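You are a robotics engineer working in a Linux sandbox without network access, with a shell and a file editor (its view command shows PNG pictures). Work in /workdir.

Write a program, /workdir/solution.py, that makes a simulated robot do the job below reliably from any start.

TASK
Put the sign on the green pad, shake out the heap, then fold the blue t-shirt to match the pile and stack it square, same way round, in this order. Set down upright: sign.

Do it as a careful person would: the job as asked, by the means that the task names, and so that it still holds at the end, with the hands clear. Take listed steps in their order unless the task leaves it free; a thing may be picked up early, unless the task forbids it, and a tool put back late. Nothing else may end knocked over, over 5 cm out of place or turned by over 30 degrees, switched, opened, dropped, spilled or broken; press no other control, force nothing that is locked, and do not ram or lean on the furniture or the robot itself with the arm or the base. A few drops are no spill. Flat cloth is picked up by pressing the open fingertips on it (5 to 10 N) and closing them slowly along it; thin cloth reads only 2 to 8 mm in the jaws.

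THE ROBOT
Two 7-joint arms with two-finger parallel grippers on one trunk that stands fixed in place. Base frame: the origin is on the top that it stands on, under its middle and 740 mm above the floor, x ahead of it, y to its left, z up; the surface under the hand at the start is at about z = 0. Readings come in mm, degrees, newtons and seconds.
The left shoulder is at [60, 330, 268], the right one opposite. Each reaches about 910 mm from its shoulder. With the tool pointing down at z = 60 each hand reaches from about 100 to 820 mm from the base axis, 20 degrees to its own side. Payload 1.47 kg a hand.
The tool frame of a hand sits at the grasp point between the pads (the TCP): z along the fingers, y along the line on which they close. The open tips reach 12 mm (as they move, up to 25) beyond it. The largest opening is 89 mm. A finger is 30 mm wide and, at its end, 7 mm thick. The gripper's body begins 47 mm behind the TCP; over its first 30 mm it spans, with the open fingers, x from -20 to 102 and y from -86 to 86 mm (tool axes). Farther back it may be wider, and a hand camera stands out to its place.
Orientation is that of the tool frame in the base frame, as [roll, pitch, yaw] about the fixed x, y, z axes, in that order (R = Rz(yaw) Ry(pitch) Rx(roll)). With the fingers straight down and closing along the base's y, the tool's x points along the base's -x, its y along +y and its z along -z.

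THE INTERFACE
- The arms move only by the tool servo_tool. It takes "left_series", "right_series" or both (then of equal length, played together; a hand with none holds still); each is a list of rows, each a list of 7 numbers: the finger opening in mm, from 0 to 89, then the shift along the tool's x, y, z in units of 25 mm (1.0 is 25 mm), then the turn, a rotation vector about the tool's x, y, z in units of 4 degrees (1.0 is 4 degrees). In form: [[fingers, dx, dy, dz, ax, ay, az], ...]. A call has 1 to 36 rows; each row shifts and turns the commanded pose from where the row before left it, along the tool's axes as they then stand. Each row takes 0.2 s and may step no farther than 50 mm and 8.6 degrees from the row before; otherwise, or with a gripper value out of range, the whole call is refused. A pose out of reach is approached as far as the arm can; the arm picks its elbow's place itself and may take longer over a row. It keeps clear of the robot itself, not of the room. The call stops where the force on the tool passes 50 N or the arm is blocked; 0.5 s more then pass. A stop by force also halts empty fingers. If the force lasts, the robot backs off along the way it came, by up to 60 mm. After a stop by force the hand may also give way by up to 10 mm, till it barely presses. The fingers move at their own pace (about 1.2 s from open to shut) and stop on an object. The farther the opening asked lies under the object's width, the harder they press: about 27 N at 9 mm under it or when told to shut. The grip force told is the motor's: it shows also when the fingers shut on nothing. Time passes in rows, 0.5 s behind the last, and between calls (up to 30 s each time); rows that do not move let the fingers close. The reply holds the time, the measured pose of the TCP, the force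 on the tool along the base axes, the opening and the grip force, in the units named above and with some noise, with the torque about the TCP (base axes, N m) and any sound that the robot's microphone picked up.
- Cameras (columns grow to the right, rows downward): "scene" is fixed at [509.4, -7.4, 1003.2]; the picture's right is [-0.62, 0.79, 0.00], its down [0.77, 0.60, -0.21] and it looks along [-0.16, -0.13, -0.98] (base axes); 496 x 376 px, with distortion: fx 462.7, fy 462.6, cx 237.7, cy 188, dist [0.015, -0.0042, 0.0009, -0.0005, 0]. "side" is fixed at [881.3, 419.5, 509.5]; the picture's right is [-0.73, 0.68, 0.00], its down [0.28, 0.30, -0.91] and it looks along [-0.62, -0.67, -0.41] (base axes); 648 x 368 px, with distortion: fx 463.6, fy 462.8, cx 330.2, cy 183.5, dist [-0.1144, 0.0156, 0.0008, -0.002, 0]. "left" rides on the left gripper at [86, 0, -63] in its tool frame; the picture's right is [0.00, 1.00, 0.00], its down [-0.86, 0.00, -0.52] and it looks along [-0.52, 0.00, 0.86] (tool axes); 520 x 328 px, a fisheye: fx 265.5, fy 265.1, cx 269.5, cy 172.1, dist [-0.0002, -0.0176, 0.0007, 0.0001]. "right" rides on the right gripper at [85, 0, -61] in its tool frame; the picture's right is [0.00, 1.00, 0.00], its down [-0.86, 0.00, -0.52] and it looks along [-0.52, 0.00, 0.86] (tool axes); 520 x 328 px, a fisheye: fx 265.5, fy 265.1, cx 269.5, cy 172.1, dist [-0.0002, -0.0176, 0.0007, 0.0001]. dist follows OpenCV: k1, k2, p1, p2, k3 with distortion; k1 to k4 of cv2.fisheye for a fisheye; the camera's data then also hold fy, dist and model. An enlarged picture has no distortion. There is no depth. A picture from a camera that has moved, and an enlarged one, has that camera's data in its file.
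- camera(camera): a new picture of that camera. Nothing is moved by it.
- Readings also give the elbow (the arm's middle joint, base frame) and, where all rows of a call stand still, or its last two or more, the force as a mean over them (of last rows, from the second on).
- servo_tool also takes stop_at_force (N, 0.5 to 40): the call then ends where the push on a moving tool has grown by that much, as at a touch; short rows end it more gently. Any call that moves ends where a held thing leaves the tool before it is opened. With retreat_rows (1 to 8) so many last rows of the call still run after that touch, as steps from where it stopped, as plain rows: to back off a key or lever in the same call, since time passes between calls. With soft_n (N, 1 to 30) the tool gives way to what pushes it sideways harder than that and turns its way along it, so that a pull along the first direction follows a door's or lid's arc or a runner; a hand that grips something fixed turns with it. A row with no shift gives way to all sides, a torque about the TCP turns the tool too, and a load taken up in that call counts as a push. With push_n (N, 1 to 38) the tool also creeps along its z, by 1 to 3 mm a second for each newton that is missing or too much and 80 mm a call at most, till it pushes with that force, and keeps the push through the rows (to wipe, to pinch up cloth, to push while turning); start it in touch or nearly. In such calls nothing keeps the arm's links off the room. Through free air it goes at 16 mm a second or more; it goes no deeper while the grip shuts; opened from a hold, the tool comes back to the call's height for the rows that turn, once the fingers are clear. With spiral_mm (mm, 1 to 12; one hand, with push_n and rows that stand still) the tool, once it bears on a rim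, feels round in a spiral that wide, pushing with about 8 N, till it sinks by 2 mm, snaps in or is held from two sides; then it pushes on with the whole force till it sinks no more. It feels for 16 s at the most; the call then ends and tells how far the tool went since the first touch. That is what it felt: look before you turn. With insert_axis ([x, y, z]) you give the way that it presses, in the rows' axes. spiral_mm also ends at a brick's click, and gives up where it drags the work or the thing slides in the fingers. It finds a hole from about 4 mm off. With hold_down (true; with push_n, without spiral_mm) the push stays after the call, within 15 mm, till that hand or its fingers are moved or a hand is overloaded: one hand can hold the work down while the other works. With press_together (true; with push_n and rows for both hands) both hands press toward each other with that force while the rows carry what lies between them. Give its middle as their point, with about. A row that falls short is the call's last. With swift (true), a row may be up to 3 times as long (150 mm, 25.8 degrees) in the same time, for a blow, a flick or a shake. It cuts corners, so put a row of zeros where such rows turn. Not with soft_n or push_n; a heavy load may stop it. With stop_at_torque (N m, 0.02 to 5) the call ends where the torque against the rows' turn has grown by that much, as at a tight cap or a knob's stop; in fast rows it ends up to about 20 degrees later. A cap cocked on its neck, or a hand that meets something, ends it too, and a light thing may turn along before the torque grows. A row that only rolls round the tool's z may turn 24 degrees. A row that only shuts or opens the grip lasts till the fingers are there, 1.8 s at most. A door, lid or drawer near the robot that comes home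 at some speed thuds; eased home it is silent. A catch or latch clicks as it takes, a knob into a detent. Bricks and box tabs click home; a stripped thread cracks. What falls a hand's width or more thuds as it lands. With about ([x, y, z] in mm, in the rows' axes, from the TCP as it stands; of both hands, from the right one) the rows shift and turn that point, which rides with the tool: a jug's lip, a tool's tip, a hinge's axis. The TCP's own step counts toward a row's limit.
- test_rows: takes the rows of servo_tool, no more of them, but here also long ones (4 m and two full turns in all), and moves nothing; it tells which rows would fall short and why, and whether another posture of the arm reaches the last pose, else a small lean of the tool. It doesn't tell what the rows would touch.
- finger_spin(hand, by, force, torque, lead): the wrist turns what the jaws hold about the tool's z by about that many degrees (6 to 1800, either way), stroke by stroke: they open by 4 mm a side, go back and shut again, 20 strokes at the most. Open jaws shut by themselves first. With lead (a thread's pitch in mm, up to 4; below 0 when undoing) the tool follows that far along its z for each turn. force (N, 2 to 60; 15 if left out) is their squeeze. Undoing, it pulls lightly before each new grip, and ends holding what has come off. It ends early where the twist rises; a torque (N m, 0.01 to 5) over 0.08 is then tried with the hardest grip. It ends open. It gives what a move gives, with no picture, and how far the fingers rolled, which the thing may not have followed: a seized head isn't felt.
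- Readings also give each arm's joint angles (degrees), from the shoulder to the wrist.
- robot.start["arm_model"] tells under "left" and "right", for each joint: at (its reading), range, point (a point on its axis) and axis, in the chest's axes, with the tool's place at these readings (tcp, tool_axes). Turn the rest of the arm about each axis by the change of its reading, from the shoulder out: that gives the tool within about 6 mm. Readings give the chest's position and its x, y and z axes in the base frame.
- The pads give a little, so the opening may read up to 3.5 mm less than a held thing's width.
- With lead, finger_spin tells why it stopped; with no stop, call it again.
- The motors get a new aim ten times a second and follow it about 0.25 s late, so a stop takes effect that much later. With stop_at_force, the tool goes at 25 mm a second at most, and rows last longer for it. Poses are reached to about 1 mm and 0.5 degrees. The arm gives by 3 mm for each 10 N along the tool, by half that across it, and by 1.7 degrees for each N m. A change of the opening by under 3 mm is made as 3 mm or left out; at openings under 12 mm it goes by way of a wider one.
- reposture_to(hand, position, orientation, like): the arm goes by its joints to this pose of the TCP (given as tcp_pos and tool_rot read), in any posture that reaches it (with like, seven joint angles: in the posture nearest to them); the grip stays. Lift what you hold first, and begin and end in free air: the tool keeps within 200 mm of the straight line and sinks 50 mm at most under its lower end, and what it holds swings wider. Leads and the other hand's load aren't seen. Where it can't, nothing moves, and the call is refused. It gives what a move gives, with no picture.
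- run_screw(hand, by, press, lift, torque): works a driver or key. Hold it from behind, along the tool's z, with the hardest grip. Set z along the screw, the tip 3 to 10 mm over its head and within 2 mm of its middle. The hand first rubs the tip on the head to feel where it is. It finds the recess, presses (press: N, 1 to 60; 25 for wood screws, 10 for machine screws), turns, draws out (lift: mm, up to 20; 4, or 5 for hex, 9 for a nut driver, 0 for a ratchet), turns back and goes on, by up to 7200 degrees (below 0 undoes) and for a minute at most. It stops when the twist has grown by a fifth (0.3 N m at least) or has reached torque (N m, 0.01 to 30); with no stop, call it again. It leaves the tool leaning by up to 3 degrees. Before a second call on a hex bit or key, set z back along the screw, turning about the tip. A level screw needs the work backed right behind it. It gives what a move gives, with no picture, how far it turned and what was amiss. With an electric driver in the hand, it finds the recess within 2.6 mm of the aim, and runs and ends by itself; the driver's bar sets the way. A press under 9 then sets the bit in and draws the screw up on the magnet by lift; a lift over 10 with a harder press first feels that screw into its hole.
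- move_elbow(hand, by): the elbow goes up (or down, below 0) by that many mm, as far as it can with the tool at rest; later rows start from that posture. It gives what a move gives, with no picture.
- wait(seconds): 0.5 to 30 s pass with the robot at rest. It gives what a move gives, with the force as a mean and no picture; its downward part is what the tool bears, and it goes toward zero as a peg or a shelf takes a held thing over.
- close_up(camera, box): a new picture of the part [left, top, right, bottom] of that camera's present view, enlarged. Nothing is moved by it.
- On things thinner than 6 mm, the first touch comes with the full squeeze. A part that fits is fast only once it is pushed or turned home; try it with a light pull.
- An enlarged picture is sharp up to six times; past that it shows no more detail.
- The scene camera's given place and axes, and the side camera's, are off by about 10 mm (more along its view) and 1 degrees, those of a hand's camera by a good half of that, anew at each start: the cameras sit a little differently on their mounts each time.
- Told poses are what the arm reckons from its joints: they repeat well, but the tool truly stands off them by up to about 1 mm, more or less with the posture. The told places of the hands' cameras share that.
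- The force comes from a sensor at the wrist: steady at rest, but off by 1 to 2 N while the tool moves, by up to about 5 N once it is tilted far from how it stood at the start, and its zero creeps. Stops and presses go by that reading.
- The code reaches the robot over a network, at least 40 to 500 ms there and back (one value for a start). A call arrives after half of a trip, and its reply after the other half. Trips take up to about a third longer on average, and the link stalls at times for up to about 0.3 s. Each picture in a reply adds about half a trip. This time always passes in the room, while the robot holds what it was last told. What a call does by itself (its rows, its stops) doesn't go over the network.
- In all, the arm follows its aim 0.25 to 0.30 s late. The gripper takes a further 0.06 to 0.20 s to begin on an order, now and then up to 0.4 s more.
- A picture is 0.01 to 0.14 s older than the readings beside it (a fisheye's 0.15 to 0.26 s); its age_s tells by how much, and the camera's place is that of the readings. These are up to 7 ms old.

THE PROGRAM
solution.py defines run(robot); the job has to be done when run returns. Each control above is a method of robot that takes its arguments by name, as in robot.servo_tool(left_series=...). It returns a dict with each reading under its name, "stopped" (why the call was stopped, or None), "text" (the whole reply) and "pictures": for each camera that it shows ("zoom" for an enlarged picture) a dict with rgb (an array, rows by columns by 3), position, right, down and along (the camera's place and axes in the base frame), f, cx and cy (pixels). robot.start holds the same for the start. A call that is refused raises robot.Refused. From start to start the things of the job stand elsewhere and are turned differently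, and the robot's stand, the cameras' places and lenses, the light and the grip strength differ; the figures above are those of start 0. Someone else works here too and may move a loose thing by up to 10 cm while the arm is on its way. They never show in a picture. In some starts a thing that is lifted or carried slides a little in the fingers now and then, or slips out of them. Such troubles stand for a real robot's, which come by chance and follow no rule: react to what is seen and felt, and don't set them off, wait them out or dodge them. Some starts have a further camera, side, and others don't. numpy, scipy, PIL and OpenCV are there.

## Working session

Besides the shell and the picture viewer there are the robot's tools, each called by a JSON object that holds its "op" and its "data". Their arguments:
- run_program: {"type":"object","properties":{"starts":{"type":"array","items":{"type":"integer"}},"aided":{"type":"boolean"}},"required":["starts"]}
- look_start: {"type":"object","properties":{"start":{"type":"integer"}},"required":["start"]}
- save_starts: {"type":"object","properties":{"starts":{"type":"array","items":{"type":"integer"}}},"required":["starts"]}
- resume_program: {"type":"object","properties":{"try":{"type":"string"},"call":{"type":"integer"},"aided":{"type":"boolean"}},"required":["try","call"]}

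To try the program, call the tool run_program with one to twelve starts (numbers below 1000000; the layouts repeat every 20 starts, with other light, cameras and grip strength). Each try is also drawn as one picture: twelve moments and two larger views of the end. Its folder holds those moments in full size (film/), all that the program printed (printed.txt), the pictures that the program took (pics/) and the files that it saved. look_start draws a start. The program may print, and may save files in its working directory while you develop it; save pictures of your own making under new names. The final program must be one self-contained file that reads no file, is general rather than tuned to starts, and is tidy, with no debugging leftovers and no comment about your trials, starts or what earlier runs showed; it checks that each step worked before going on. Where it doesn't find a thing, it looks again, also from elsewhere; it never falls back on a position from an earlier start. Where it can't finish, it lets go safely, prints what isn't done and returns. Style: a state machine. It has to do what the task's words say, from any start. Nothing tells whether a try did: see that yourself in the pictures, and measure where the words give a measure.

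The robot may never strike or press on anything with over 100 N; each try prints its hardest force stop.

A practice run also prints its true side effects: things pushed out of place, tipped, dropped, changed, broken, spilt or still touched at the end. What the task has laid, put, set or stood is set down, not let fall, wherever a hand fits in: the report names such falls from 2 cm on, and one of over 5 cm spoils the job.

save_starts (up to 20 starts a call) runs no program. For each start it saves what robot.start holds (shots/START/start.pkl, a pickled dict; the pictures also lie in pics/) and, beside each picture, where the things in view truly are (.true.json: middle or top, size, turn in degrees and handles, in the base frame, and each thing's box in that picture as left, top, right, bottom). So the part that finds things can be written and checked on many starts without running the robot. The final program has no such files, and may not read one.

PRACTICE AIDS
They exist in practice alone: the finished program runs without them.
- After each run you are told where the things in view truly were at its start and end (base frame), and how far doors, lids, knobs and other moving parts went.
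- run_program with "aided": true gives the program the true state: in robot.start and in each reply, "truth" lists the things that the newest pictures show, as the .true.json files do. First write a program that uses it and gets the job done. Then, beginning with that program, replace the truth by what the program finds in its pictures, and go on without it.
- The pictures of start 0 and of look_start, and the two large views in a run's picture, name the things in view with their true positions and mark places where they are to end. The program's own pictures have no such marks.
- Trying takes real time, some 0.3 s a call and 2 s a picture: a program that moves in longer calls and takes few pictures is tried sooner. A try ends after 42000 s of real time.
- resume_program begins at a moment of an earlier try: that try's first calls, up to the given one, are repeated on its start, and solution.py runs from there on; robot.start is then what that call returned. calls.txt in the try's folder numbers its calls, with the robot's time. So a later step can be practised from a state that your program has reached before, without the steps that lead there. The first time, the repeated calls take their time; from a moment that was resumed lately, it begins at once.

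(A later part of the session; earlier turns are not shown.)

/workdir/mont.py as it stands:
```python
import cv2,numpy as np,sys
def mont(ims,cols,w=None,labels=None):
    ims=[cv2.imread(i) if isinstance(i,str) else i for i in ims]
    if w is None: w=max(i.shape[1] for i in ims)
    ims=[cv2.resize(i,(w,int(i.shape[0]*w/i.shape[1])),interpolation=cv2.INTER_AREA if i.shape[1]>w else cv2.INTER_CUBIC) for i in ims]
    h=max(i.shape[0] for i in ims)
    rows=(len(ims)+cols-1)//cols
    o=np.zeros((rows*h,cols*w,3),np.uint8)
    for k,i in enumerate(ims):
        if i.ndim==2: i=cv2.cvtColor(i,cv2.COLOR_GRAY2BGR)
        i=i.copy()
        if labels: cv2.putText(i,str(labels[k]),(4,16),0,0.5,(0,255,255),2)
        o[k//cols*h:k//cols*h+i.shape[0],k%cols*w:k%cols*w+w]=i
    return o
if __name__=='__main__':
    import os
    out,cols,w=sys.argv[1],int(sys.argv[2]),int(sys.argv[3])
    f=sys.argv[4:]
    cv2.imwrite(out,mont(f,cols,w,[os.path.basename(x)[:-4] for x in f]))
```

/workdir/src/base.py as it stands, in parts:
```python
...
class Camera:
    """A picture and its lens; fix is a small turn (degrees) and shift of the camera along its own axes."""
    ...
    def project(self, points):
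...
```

```bash
cd /workdir; for s in 4 8 12 7 16 11; do echo start $s; grep -E "^==|cloth area|^span|^near|^grabs|^end|^packet|^hem|^edges|^stack|SLIP|Error|TIMEOUT|reach" runs/019_start$s/log.txt | grep -v "survey\|sign" | awk '/^==/{s=$2;next}{print "  " s ": " $0}' | grep -v "take_end:    #\|fold_hem:    #\|stack:    #\|grabs" | sed 's/array//g; s/\.0\b//g' | cut -c1-150 | tail -n +2; done
```

```text
start 4
  take_end: end [405. -17.] 101
  spread: SLIPPED
  take_end: end [376. -14.] 82
  spread: span 736
  take_shoulder:    #62 cloth area 151940 ink 9428 lie [408. 338.] turn 45 score 1015 stray 1380 up True neck 1.00 hem 0.00 seam 1.00 cov 0.589
  lay_flat: span 548
  study:    #71 cloth area 271156 ink 12008 lie [385. 420.] turn 6.6 score 820 stray 1276 up True neck 1.00 hem 0.30 seam 0.50 cov 1.000
  take_end: end [ 402. -108.] 68
  spread: span 802
  take_shoulder:    #86 cloth area 168664 ink 0 lie [-28.  93.] turn 88.7 score 71 stray 16480 up False neck 0.00 hem 0.50 seam 0.00 cov 0.520
  study:    #90 cloth area 187916 ink 0 lie [367. -73.] turn 131.6 score 939 stray 3592 up False neck 1.00 hem 0.00 seam 0.78 cov 0.639
  draw_out: TIMEOUT
start 8
  take_end: end [396. -37.] 96
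  spread: span 754
  take_shoulder:    #53 cloth area 171856 ink 10112 lie [385. 372.] turn 42.3 score 996 stray 1136 up True neck 1.00 hem 0.00 seam 1.00 cov 0.637
  lay_flat: span 601
  study:    #62 cloth area 279568 ink 11704 lie [422. 471.] turn -3 score 1232 stray 160 up True neck 0.68 hem 0.94 seam 0.78 cov 1.000
  take_end: end [397. -99.] 103
  spread: span 778
  take_shoulder:    #77 cloth area 179848 ink 0 lie [-54. -45.] turn 103 score -368 stray 33932 up False neck 0.00 hem 0.00 seam 0.00 cov 0.465
  study:    #81 cloth area 195696 ink 0 lie [ 368. -112.] turn 133.5 score 1079 stray 1320 up False neck 1.00 hem 0.00 seam 1.00 cov 0.667
  take_end: end [424. -99.] 87
  spread: span 806
  take_shoulder: TIMEOUT
start 12
  take_end: end [379. -52.] 82
  spread: span 764
  take_shoulder:    #53 cloth area 163800 ink 3392 lie [407. 360.] turn 42.7 score 931 stray 2072 up True neck 1.00 hem 0.00 seam 1.00 cov 0.606
  lay_flat: span 584
  study:    #62 cloth area 277380 ink 12176 lie [381. 438.] turn 4.9 score 1037 stray 92 up True neck 1.00 hem 0.18 seam 0.50 cov 1.000
  take_end: end [293. -89.] 55
  spread: span 788
  take_shoulder:    #77 cloth area 154920 ink 0 lie [361. 468.] turn 32.7 score 238 stray 228 up False neck 0.00 hem 0.00 seam 0.00 cov 0.601
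  study:    #81 cloth area 172032 ink 0 lie [411. -81.] turn 132.7 score 764 stray 8128 up False neck 1.00 hem 0.00 seam 0.39 cov 0.603
  take_end: end [583. -76.] 130
  spread: span 785
  spread: TIMEOUT
start 7
  take_end: end [386. -63.] 89
  spread: span 770
  take_shoulder:    #53 cloth area 164308 ink 8712 lie [396. 380.] turn 41.7 score 949 stray 1324 up True neck 0.91 hem 0.00 seam 1.00 cov 0.617
  lay_flat: span 604
  study:    #62 cloth area 277384 ink 11472 lie [423. 468.] turn -3.1 score 1256 stray 76 up True neck 0.71 hem 0.94 seam 0.72 cov 1.000
  fold_side:    #70 cloth area 266164 ink 0 lie [356. 436.] turn -1.8 score 1140 stray 84 up False neck 1.00 hem 0.88 seam 0.22 cov 1.000
  fold_side: near [-158, -151, -145, -144, -144, -145, -143, -142, -142, -141, -142, -142, -145]
  fold_hem: packet [353. 100.] [674. 285.] 87.4 15
  fold_hem: hem [[-344, -99], [-339, 114]]
  stack: packet [337.  92.] [373. 289.] 85.7 5
  stack: edges [[85, 145], [85, -144]]
  stack: span 249
  stack:  #99 carry real 5360 t=213.3  left hand out of reach, approached as far as the arm can: row 7 (row 7: joint 1 at its end (1 is at the shoulde
  stack:  #101 carry real 5425 t=214.4  left hand out of reach, approached as far as the arm can: row 1 (row 1: joint 1 at its end (1 is at the should
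  stack:  #103 stack real 5580 t=217.8  right hand out of reach, approached as far as the arm can: row 8 (row 8: the arm is stretched; short by 7 mm a
  check_stack: stack [25. -5.] [399. 273.] -2.1 40
start 16
  take_end: end [324. -60.] 71
  spread: span 782
  take_shoulder:    #53 cloth area 167876 ink 9048 lie [404. 382.] turn 41.6 score 1090 stray 2108 up True neck 1.00 hem 0.00 seam 1.00 cov 0.617
  lay_flat: span 605
  study:    #62 cloth area 291340 ink 11964 lie [397. 460.] turn 2 score 1409 stray 0 up True neck 1.00 hem 1.00 seam 0.50 cov 1.000
  fold_side:    #70 cloth area 268884 ink 0 lie [335. 437.] turn 1.5 score 1172 stray 96 up False neck 1.00 hem 0.92 seam 0.00 cov 1.000
  fold_side: near [-146, -143, -140, -142, -143, -144, -145, -146, -149, -150, -154, -157, -158]
  fold_hem: packet [347. 104.] [676. 279.] 88.5 12
  fold_hem: hem [[-342, -98], [-343, 113]]
  stack: packet [357.  96.] [372. 282.] 90.7 8
  stack: edges [[66, 142], [66, -141]]
  stack: span 197
  stack:  #99 carry real 5381 t=216.5  left hand out of reach, approached as far as the arm can: row 4 (row 4: joint 1 at its end (1 is at the shoulde
  stack:  #101 carry real 5472 t=217.9  left hand out of reach, approached as far as the arm can: row 1 (row 1: joint 1 at its end (1 is at the should
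  check_stack: stack [17. 22.] [417. 269.] 20.4 53
start 11
  take_end: end [362. -55.] 92
  spread: span 751
  take_shoulder:    #53 cloth area 150100 ink 8496 lie [407. 369.] turn 43.3 score 817 stray 768 up True neck 0.62 hem 0.00 seam 1.00 cov 0.592
  lay_flat: span 590
  study:    #62 cloth area 277720 ink 12428 lie [412. 445.] turn -1 score 1003 stray 0 up True neck 0.94 hem 0.82 seam 0.67 cov 1.000
  take_end: end [331. -72.] 60
  spread: span 828
  take_shoulder:    #77 cloth area 184020 ink 0 lie [-31. 144.] turn 87.9 score 141 stray 18316 up False neck 0.00 hem 0.80 seam 0.00 cov 0.563
  study:    #81 cloth area 198568 ink 0 lie [342. -30.] turn 130.8 score 927 stray 2184 up False neck 0.97 hem 0.00 seam 0.89 cov 0.658
  take_end: end [420. -93.] 76
  spread: span 808
  spread: TIMEOUT
```

```bash
cd /workdir; for s in 7 16; do sed -n '/== stack/,$p' runs/019_start$s/log.txt | grep -v "^      {" | sed 's/\.0\b//g' | cut -c1-330; done; python3 - <<'E'
from tools import *
ims=[];lab=[]
for s in (7,16):
    fs=[f for f in sorted(glob.glob(f'runs/019_start{s}/raw/*_side.pkl')) if '000_' not in f]
    ctrs=[(350,170,20),(350,25,240),(400,-70,260),(330,-400,280),(540,-420,230),(400,-420,70),(420,-420,70)]
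    for k,f in enumerate(fs):
        c=Camera(pickle.load(open(f,'rb')))
        half=[110,150,130,110,115,100,100][k]
        u,v=c.project(np.array(ctrs[k],float)); M=np.float32([[1,0,half-u],[0,1,half*.8-v]])
        im=cv2.warpAffine(np.ascontiguousarray(c.rgb[...,::-1]),M,(2*half,int(1.6*half)))
        ims.append(im); lab.append(f'{s}:{os.path.basename(f)[:3]}')
    if not fs: print('no side',s)
cv2.imwrite('v/a.jpg',mont(ims,4,480,lab))
E
```

```text
== stack 1
 #84 look_from real 4384 t=186.7  | l [380, 251, 515, -14, 14, -4] F[0.2, 0.4, 0] w36 | r [310, -70, 517, 46, 16, 17] F[-0.1, 0.4, 0.1] w35.6
   #85 truth [[445, 200, 16], [323, 189, 9], [391, 147, 5], [440, 158, 9]] neck [357, 260, 4] top 45 open 0.31
   #86 truth [[445, 200, 16], [323, 189, 9], [391, 147, 5], [440, 158, 9]] neck [357, 260, 4] top 45 open 0.31
   #86 cloth area 102356 ink 0
packet [337.  92.] [373. 289.] 85.7 5
 #87 look_from real 4396 t=189.2  | r [432, -392, 428, -9, 24, -4] F[-0.1, 0.6, -0.3] w35.6
   #88 truth [[445, 200, 16], [323, 189, 9], [391, 147, 5], [440, 158, 9]] neck [357, 260, 4] top 45 open 0.31
edges [[85, 145], [85, -144]]
 #89 pinch real 4434 t=193.5  | l [223, 187, 7, 86, 0, 0] F[0.1, 0.8, 2.1] w56 | r [460, 167, 7, -94, 0, 0] F[-0.2, 0.6, 3.7] w56
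 #90 pinch real 4653 t=198.2  | l [227, 184, 7, 86, 0, 0] F[1.2, -0.3, 8.6] w8.4 | r [460, 169, 9, -94, 0, 0] F[-1.7, 0.6, 8.2] w7.1
   #91 truth [[456, 201, 9], [313, 195, 10], [390, 150, 5], [447, 159, 4]] neck [357, 258, 2] top 44 open 0.29
 #92 carry real 4817 t=201.2  | l [215, 35, 326, 86, 7, 0] F[1.1, 0, -0.7] w7.6 | r [449, 19, 327, -94, -8, 0] F[-0.9, 0.2, -0.2] w7.1
   #93 truth [[444, 51, 326], [299, 51, 314], [376, 7, 303], [434, 10, 317]] neck [343, 102, 289] top 359 open 0.13
 #94 carry real 5001 t=205.8  | l [401, 46, 343, -50, -1, -70] F[1.3, -1.9, -5.5] w6.9 | r [399, -186, 348, -130, 0, 70] F[0.2, 2.6, -0.5] w6.9
 #95 carry real 5061 t=207.4 stopped in row 5 (left hand): the force on the tool changed by as much | l [399, 55, 343, -49, 0, -70] F[0.9, -3.7, -5.5] w6.9 | r [398, -194, 347, -130, 0, 69] F[0.2, 4, -0.7] w6.9
span 249
   #96 truth [[414, -181, 372], [413, -27, 351], [390, -109, 303], [392, -175, 336]] neck [472, -75, 328] top 388 open 0.11
 #97 carry real 5212 t=211  | l [335, -276, 380, -120, 0, -62] F[0.5, -3.8, -5.1] w6.9 | r [337, -521, 380, -60, 0, 62] F[0, 4.7, -0.5] w6.4
   #98 truth [[314, -507, 400], [325, -356, 386], [356, -435, 327], [342, -504, 367]] neck [383, -403, 387] top 440 open 0.07
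 #99 carry real 5360 t=213.3  left hand out of reach, approached as far as the arm can: row 7 (row 7: joint 1 at its end (1 is at the shoulder); short by 26 mm and 1 degrees) | l [515, -294, 374, -112, 12, -60] F[1.2, -4.7, -4.9] w6.9 | r [543, -540, 375, -70, 13, 60] F[-0.6, 5.5, -0.8] w6.4
   #100 truth [[524, -522, 395], [516, -375, 381], [554, -449, 319], [551, -522, 362]] neck [579, -414, 381] top 434 open 0.07
 #101 carry real 5425 t=214.4  left hand out of reach, approached as far as the arm can: row 1 (row 1: joint 1 at its end (1 is at the shoulder); short by 18 mm and 0 degrees) | l [520, -293, 369, -111, 12, -60] F[1.3, -5, -5.3] w6.9 | r [548, -540, 355, -70, 14, 60] F[-0.5, 5.6, -0.3] w6.4
   #102 truth [[528, -523, 375], [520, -375, 373], [558, -446, 305], [555, -522, 343]] neck [583, -415, 368] top 429 open 0.07
 #103 stack real 5580 t=217.8  right hand out of reach, approached as far as the arm can: row 8 (row 8: the arm is stretched; short by 7 mm and 0 degrees) | l [519, -239, 415, -111, 13, -60] F[1.1, 0.3, -4.3] w25.6 | r [547, -593, 393, -70, 14, 60] F[0.1, 0.5, -0.1] w26.5
== check_stack 1
 #104 check_stack real 5587 t=219.8  | l [331, -100, 300, -120, 0, 0] F[0.4, 0, -0.2] w25.6
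 #105 look_from real 5599 t=223  | l [331, 199, 400, -20, 0, 0] F[0, 0, 0] w25.6 | r [370, -420, 500, -16, 18, -5] F[-0.2, 0.4, -0.2] w26.5
   #106 truth [[529, -503, 98], [492, -470, 85], [549, -462, 73], [534, -539, 103]] neck [597, -400, 83] top 143 open 0.14
   #107 truth [[529, -503, 98], [492, -470, 85], [549, -462, 73], [534, -539, 103]] neck [597, -400, 83] top 143 open 0.14
stack [25. -5.] [399. 273.] -2.1 40
   #108 truth [[529, -503, 98], [492, -470, 85], [549, -462, 73], [534, -539, 103]] neck [597, -400, 83] top 143 open 0.14
 #109 look_from real 5612 t=225.9  | r [383, -119, 148, 0, 4, -74] F[0, 0.4, -0.1] w26.5
   #110 truth [[529, -503, 98], [492, -470, 85], [549, -462, 73], [534, -539, 103]] neck [597, -400, 83] top 143 open 0.14
 #111 look_from real 5619 t=228  | r [492, -411, 329, -10, 24, -4] F[0, 0.4, 0.2] w26.5
   #112 truth [[529, -503, 98], [492, -470, 85], [549, -462, 73], [534, -539, 103]] neck [597, -400, 83] top 143 open 0.14
== stack 1
 #84 look_from real 4235 t=187.9  | l [379, 251, 515, -14, 14, -4] F[-0.1, -0.5, -0.1] w35.6 | r [311, -69, 517, 46, 16, 17] F[-0.2, 0.5, 0] w35.6
   #85 truth [[378, 201, 7], [278, 205, 12], [416, 140, 5], [415, 165, 16]] neck [354, 265, 3] top 50 open 0.3
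   #86 truth [[378, 201, 7], [278, 205, 12], [416, 140, 5], [415, 165, 16]] neck [354, 265, 3] top 50 open 0.3
   #86 cloth area 100280 ink 0
packet [357.  96.] [372. 282.] 90.7 8
 #87 look_from real 4246 t=191.3  | r [429, -395, 428, -10, 23, -4] F[0.1, 1.4, 1] w35.6
   #88 truth [[378, 201, 7], [278, 205, 12], [416, 140, 5], [415, 165, 16]] neck [354, 265, 3] top 50 open 0.3
edges [[66, 142], [66, -141]]
 #89 pinch real 4272 t=195.9  | l [246, 161, 6, 91, 0, 0] F[-0.6, 0, 0.3] w71.5 | r [462, 163, 6, -89, 0, 0] F[-0.2, 0, 1.8] w71.9
 #90 pinch real 4552 t=200.1  | l [252, 157, 9, 91, 1, 0] F[9.1, -0.2, 7.4] w7.9 | r [455, 167, 10, -89, -1, 0] F[-9, -0.3, 9] w7.9
   #91 truth [[380, 202, 7], [274, 200, 9], [419, 142, 3], [420, 164, 6]] neck [353, 263, 2] top 50 open 0.28
 #92 carry real 4719 t=203.4  | l [257, 13, 324, 91, 7, 0] F[6.2, -0.8, -1] w7.7 | r [453, 12, 325, -89, -7, 0] F[-6, 0.2, -0.9] w7.3
   #93 truth [[401, 55, 269], [273, 56, 300], [402, 4, 250], [428, 15, 292]] neck [338, 105, 239] top 362 open 0.14
 #94 carry real 4947 t=208.6  | l [395, 28, 349, -50, -1, -70] F[-0.7, -8.6, -1.9] w6.8 | r [396, -169, 345, -130, 0, 70] F[-0.2, 7.5, -1.4] w7.3
 #95 carry real 5001 t=209.9 stopped in row 3 (left hand): the force on the tool changed by as much | l [392, 28, 347, -50, -1, -70] F[-0.7, -7.3, -1.7] w6.8 | r [395, -169, 344, -130, 0, 70] F[-0.3, 6.2, -1.4] w7.3
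span 197
   #96 truth [[431, -91, 348], [423, -14, 370], [423, -112, 267], [409, -130, 324]] neck [485, -40, 271] top 385 open 0.11
 #97 carry real 5203 t=214.3  | l [332, -307, 382, -172, 0, -62] F[-0.3, -7.1, -1.5] w6.8 | r [329, -499, 381, -8, 1, 62] F[-0.7, 6.2, -1.6] w7.3
   #98 truth [[292, -418, 377], [289, -345, 385], [375, -430, 350], [335, -452, 376]] neck [395, -387, 395] top 444 open 0.11
 #99 carry real 5381 t=216.5  left hand out of reach, approached as far as the arm can: row 4 (row 4: joint 1 at its end (1 is at the shoulder); short by 9 mm and 1 degrees) | l [429, -317, 368, -160, 7, -61] F[-0.2, -7.4, -1.4] w6.8 | r [435, -511, 368, -21, 8, 61] F[-0.8, 6.9, -1.4] w7.3
   #100 truth [[400, -430, 366], [391, -360, 375], [481, -440, 334], [444, -464, 363]] neck [502, -393, 379] top 432 open 0.1
 #101 carry real 5472 t=217.9  left hand out of reach, approached as far as the arm can: row 1 (row 1: joint 1 at its end (1 is at the shoulder); short by 28 mm and 2 degrees) | l [432, -317, 366, -160, 8, -61] F[1.3, -9.8, -2.3] w6.8 | r [458, -512, 350, -23, 9, 61] F[-2.3, 8.7, -0.7] w7.3
   #102 truth [[418, -434, 356], [397, -362, 368], [499, -435, 320], [464, -464, 349]] neck [507, -393, 369] top 427 open 0.09
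 #103 stack real 5667 t=222.6  | l [432, -255, 452, -160, 8, -61] F[-0.2, -1.6, -0.6] w33.7 | r [458, -576, 437, -23, 10, 60] F[-0.3, 0.6, -0.4] w34.1
== check_stack 1
 #104 check_stack real 5672 t=224.4  | l [330, -97, 302, -120, 0, 0] F[-0.4, -0.5, -0.2] w33.7
 #105 look_from real 5680 t=226.6  | l [331, 203, 402, -20, 0, 0] F[-0.2, -0.3, -0.3] w33.7 | r [370, -430, 500, -18, 17, -6] F[0.4, 1.1, 0.7] w34.1
   #106 truth [[509, -396, 135], [556, -349, 99], [485, -386, 94], [481, -438, 115]] neck [542, -370, 55] top 143 open 0.15
   #107 truth [[509, -396, 135], [556, -349, 99], [485, -386, 94], [481, -438, 115]] neck [542, -370, 55] top 143 open 0.15
stack [17. 22.] [417. 269.] 20.4 53
   #108 truth [[509, -396, 135], [556, -349, 99], [485, -386, 94], [481, -438, 115]] neck [542, -370, 55] top 143 open 0.15
 #109 look_from real 5700 t=230.5  | r [387, -130, 147, -1, 3, -74] F[1.6, 3.3, 2] w34.1
   #110 truth [[509, -396, 135], [556, -349, 99], [485, -386, 94], [481, -438, 115]] neck [542, -370, 55] top 143 open 0.15
 #111 look_from real 5708 t=232.9  | r [490, -416, 330, -11, 23, -5] F[0.3, 1.3, 1] w34.1
   #112 truth [[509, -396, 135], [556, -349, 99], [485, -386, 94], [481, -438, 115]] neck [542, -370, 55] top 143 open 0.15
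```

View /workdir/v/a.jpg

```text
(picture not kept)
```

```bash
cd /workdir
python3 - <<'E'
from tools import *
ims=[];lab=[]
for s in (4,8,12,11,7,16):
    for f in sorted(glob.glob(f'runs/019_start{s}/seen/*.png'))[1:5 if s==4 else 4]:
        if s==4 and '046' in f or s==4 and '044' in f: pass
        ims.append(cv2.imread(f)); lab.append(f'{s}:{os.path.basename(f)[:3]}')
    if s==4: ims=ims[1:]; lab=lab[1:]
cv2.imwrite('v/a.jpg',mont(ims,6,320,lab))
E
for s in 4 12 11; do echo; sed -n '/== take_tip 1/,/== take_tip 2/p' runs/019_start$s/log.txt | sed 's/\.0\b//g; s/real [0-9]* //' | cut -c1-200; done | grep -v look_from | head -100
```

```text
== take_tip 1
tip [444. 126.] -118 twist -118 -80
 #39 take_tip t=48.5  | r [300, -422, 420, -20, 0, 0] F[0, -0.2, -0.1] w70.4
 #40 pinch t=51.3  | l [444, 124, 5, -118, 0, 0] F[0.1, 0.2, 1.7] w50
 #41 pinch t=54.6  | l [444, 124, 5, -118, 0, 0] F[-1.3, 0.8, 6.7] w6
== draw_out 1
 #42 carry t=60  | l [417, 58, 1018, -130, 93, -69] F[-0.2, 0.2, -1.3] w4.8 | r [330, -402, 420, -10, 0, 0] F[-0.4, 0, -0.1] w70.4
 #43 carry t=64.6  | l [419, 458, 349, -80, 0, 0] F[-0.1, -0.2, -0.6] w4.3
== take_end 1
   #45 truth [[410, -43, 3], [374, 170, 20], [419, 472, 345], [388, 15, 29]] neck [338, 360, 96] top 376 open 0.19
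   #45 cloth area 86408 ink 0 lie [555. -77.] turn 179.4 score 333 stray 464 up False neck 0.00 hem 0.00 seam 0.00 cov 0.145
end [405. -17.] 101
 #46 pinch t=69.5  | r [403, -17, 5, 11, 0, 0] F[0.1, -0.1, 1.5] w50.4
 #47 pinch t=76.6  | r [404, -16, 4, 11, 0, 0] F[-0.8, 0.4, 6] w4.8
== spread 1
 #48 carry t=83.1  | l [449, 433, 677, -80, 37, 10] F[-0.1, -1.1, -0.5] w4.3 | r [448, -212, 678, 11, 37, 11] F[-0.4, -0.1, -0.1] w3.6
 #49 carry t=85.6 stopped in row 9 (left hand): the force on the tool changed by as much | l [448, 463, 676, -80, 37, 10] F[0.2, 0, -1.3] w4.3 | r [449, -244, 678, 11, 37, 11] F[0, -0.8, 0.5] w0
SLIPPED
== recover 1
 #50 let_go t=88.2  | r [449, -243, 768, 11, 53, 11] F[-0.1, -0.7, 0.4] w36
== draw_out 2
 #51 carry t=92.6  | l [419, 60, 1021, -130, 93, -70] F[0.1, 0.3, -1.3] w4.1 | r [328, -400, 421, -10, 0, 0] F[-0.1, -0.3, -0.3] w36
 #52 carry t=97.2  | l [422, 460, 352, -80, 0, 0] F[0.1, -0.4, -0.7] w3.6
== take_end 2
   #54 truth [[369, -34, 7], [391, 173, 17], [422, 474, 345], [434, 5, 7]] neck [352, 337, 96] top 377 open 0.21
   #54 cloth area 89264 ink 0 lie [571. -77.] turn 179.7 score 383 stray 504 up False neck 0.00 hem 0.00 seam 0.00 cov 0.139
end [376. -14.] 82
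 #55 pinch t=102.1  | r [373, -16, 3, -8, 0, 0] F[-0.2, -0.4, 0.5] w50
 #56 pinch t=105.3  | r [375, -14, 2, -8, 0, 0] F[-0.1, 1.1, 5.4] w4.3
== spread 2
 #57 carry t=111.9  | l [450, 434, 682, -80, 37, 10] F[0.2, -0.9, -0.5] w3.6 | r [452, -214, 678, -8, 36, 11] F[-0.4, 0.1, -0.3] w4.1
 #58 carry t=115 stopped in row 12 (left hand): the force on the tool changed by as muc | l [450, 478, 682, -80, 37, 10] F[0.1, -2.7, -0.6] w3.6 | r [452, -258, 679, -7, 36, 11] F[-0.7, 1.9, 0] w4.1
span 736
 #59 carry t=122.4  | l [617, 464, 25, -80, 0, 0] F[0.2, -0.6, 0.3] w3.6 | r [620, -243, 25, -8, 0, 0] F[0, 0.4, -0.3] w4.1
 #60 let_go t=124.9  | l [618, 464, 115, -80, 0, 0] F[0.3, 0.1, 0] w35.6
== take_shoulder 1
   #62 truth [[618, -243, 28], [471, 41, 2], [631, 485, 3], [268, -16, 2]] neck [426, 331, 2] top 47 open 0.53
   #62 cloth area 151940 ink 9428 lie [408. 338.] turn 45 score 1015 stray 1380 up True neck 1.00 hem 0.00 seam 1.00 cov 0.589
 #63 pinch t=130.5  | l [332, 143, 3, -45, 0, 0] F[-0.1, -0.3, 0.2] w49.6
 #64 pinch t=134  | l [333, 143, 2, -45, 0, 0] F[1, 0.5, 5.1] w3.6
== lay_flat 1
 #65 carry t=136.5  | l [487, 321, 645, -90, 31, -1] F[0.4, -1.1, -0.6] w3.6 | r [474, -183, 709, -53, 43, 15] F[0.2, -0.2, -1.4] w4.1
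 #66 carry t=138.6 stopped in row 7 (left hand): the force on the tool changed by as much | l [486, 341, 645, -90, 32, -1] F[0.1, -2.2, -0.4] w3.6 | r [473, -202, 713, -53, 43, 16] F[-0.3, 1.4, -0.8] 
span 548
 #67 carry t=147.2  | l [223, 335, 20, -90, -6, 0] F[0.5, -1.2, 0.3] w3.6 | r [210, -203, 20, -54, 0, 0] F[0.3, 0.9, 0] w4.1
 #68 let_go t=149.7  | l [223, 335, 109, -90, 0, 0] F[0.2, 0, -0.1] w35.6 | r [209, -203, 109, -53, 0, 0] F[-0.5, -0.3, -0.4] w36
== study 2
   #70 truth [[170, -204, 19], [599, -242, 13], [691, 291, -91], [333, 253, 1]] neck [399, 400, 2] top 35 open 0.8
   #71 truth [[170, -204, 19], [599, -242, 13], [691, 291, -91], [333, 253, 1]] neck [399, 400, 2] top 35 open 0.8
   #71 cloth area 271156 ink 12008 lie [385. 420.] turn 6.6 score 820 stray 1276 up True neck 1.00 hem 0.30 seam 0.50 cov 1.000
== take_side 1
== take_tip 2

== take_tip 1
tip [446. 126.] -119 twist -119 -80
 #39 take_tip t=55.1  | r [300, -420, 421, -20, 0, 0] F[0, 0, 0.1] w70
 #40 pinch t=58.2  | l [448, 126, 4, -119, 0, 0] F[0.1, 0.1, 0.3] w50
 #41 pinch t=61.5  | l [448, 125, 4, -119, 0, 0] F[-0.6, -0.1, 5.9] w5.1
== draw_out 1
 #42 carry t=67  | l [422, 61, 1017, -130, 93, -69] F[0.4, -0.6, -2.4] w4.1 | r [330, -400, 421, -10, 0, 0] F[-0.1, -0.5, -0.1] w70
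 #43 carry t=71.8  | l [422, 461, 347, -80, 0, 0] F[-0.1, -0.8, -1.2] w3.7
== take_end 1
   #45 truth [[375, -71, 4], [453, 132, 34], [421, 472, 345], [486, 22, 27]] neck [347, 344, 84] top 366 open 0.22
   #45 cloth area 99216 ink 0 lie [297. -83.] turn -174.5 score 320 stray 248 up False neck 0.29 hem 0.00 seam 0.78 cov 0.221
end [379. -52.] 82
 #46 pinch t=77.5  | r [378, -53, 4, -8, 0, 0] F[-0.3, 0, 0.8] w50
 #47 pinch t=80.9  | r [379, -51, 4, -8, 0, 0] F[-0.2, 1.3, 5.7] w4.1
== spread 1
 #48 carry t=87.6  | l [452, 450, 677, -80, 36, 11] F[-0.2, -0.3, -0.9] w3.7 | r [451, -224, 679, -7, 35, 8] F[0.4, 0.3, -0.2] w4.1
 #49 carry t=90.8 stopped in row 12 (right hand): the force on the tool changed by as mu | l [452, 495, 676, -80, 36, 11] F[-0.2, -2.1, -0.8] w3.7 | r [450, -269, 680, -7, 35, 8] F[0.4, 2.1, -0.9] w4.
span 764
 #50 carry t=98.6  | l [618, 491, 26, -80, 0, 0] F[-0.2, -0.6, -0.4] w3.7 | r [619, -237, 24, -8, 0, 0] F[-0.1, -0.3, 0] w4.1
 #51 let_go t=101.2  | l [618, 492, 115, -80, 0, 0] F[0, -0.2, -0.7] w35.7
== take_shoulder 1
   #53 truth [[615, -237, 32], [374, 51, 5], [639, 502, 9], [261, 13, 10]] neck [423, 350, 3] top 49 open 0.52
   #53 cloth area 163800 ink 3392 lie [407. 360.] turn 42.7 score 931 stray 2072 up True neck 1.00 hem 0.00 seam 1.00 cov 0.606
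 #54 pinch t=107  | l [324, 172, 3, -47, 0, 0] F[-0.1, 0.1, -0.6] w49.6
 #55 pinch t=114.5  | l [325, 171, 2, -47, 0, 0] F[0.3, -0.2, 4.4] w4.4
== lay_flat 1
 #56 carry t=118.1  | l [484, 334, 646, -90, 32, 1] F[-0.4, -0.4, -1] w4.4 | r [474, -195, 711, -51, 44, 14] F[0.6, -0.2, -0.9] w3.7
 #57 carry t=120.7 stopped in row 8 (left hand): the force on the tool changed by as much | l [485, 359, 642, -90, 32, 0] F[-0.2, -2.5, -0.6] w4.4 | r [472, -221, 715, -51, 44, 14] F[0.7, 2.3, -0.7] w
span 584
 #58 carry t=130  | l [225, 367, 20, -90, -3, -1] F[0.4, -1.7, -0.3] w4.4 | r [208, -210, 21, -51, 0, 0] F[0.4, 1.1, -0.2] w3.7
 #59 let_go t=132.4  | l [225, 368, 110, -90, 1, 0] F[0.1, -0.4, -0.8] w36.4 | r [208, -210, 110, -51, 0, 0] F[-0.3, -0.4, -0.2] w35.7
== study 2
   #61 truth [[186, -211, 23], [598, -223, 15], [693, 301, -81], [330, 266, 1]] neck [392, 419, 2] top 42 open 0.8
   #62 truth [[186, -211, 23], [598, -223, 15], [693, 301, -81], [330, 266, 1]] neck [392, 419, 2] top 42 open 0.8
   #62 cloth area 277380 ink 12176 lie [381. 438.] turn 4.9 score 1037 stray 92 up True neck 1.00 hem 0.18 seam 0.50 cov 1.000
== take_side 1
== take_tip 2

== take_tip 1
tip [313. -67.] 58 twist 58 -80
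 #39 take_tip t=51.5  | r [300, -420, 420, -20, 0, 0] F[0.1, 0, 0.1] w70
 #40 pinch t=54.7  | l [314, -67, 4, 58, 0, 0] F[-0.5, 0, 1.3] w50
 #41 pinch t=57.9  | l [317, -68, 5, 58, 0, 0] F[0.7, -1, 6] w6.4
== draw_out 1
 #42 carry t=63.7  | l [419, 57, 1017, -130, 92, -70] F[0, -0.4, -1.4] w5.2 | r [330, -400, 420, -10, 0, 0] F[0, 0.2, 0.3] w70
 #43 carry t=68.4  | l [420, 459, 349, -80, 0, 0] F[-0.1, -0.2, -0.6] w4.8
```

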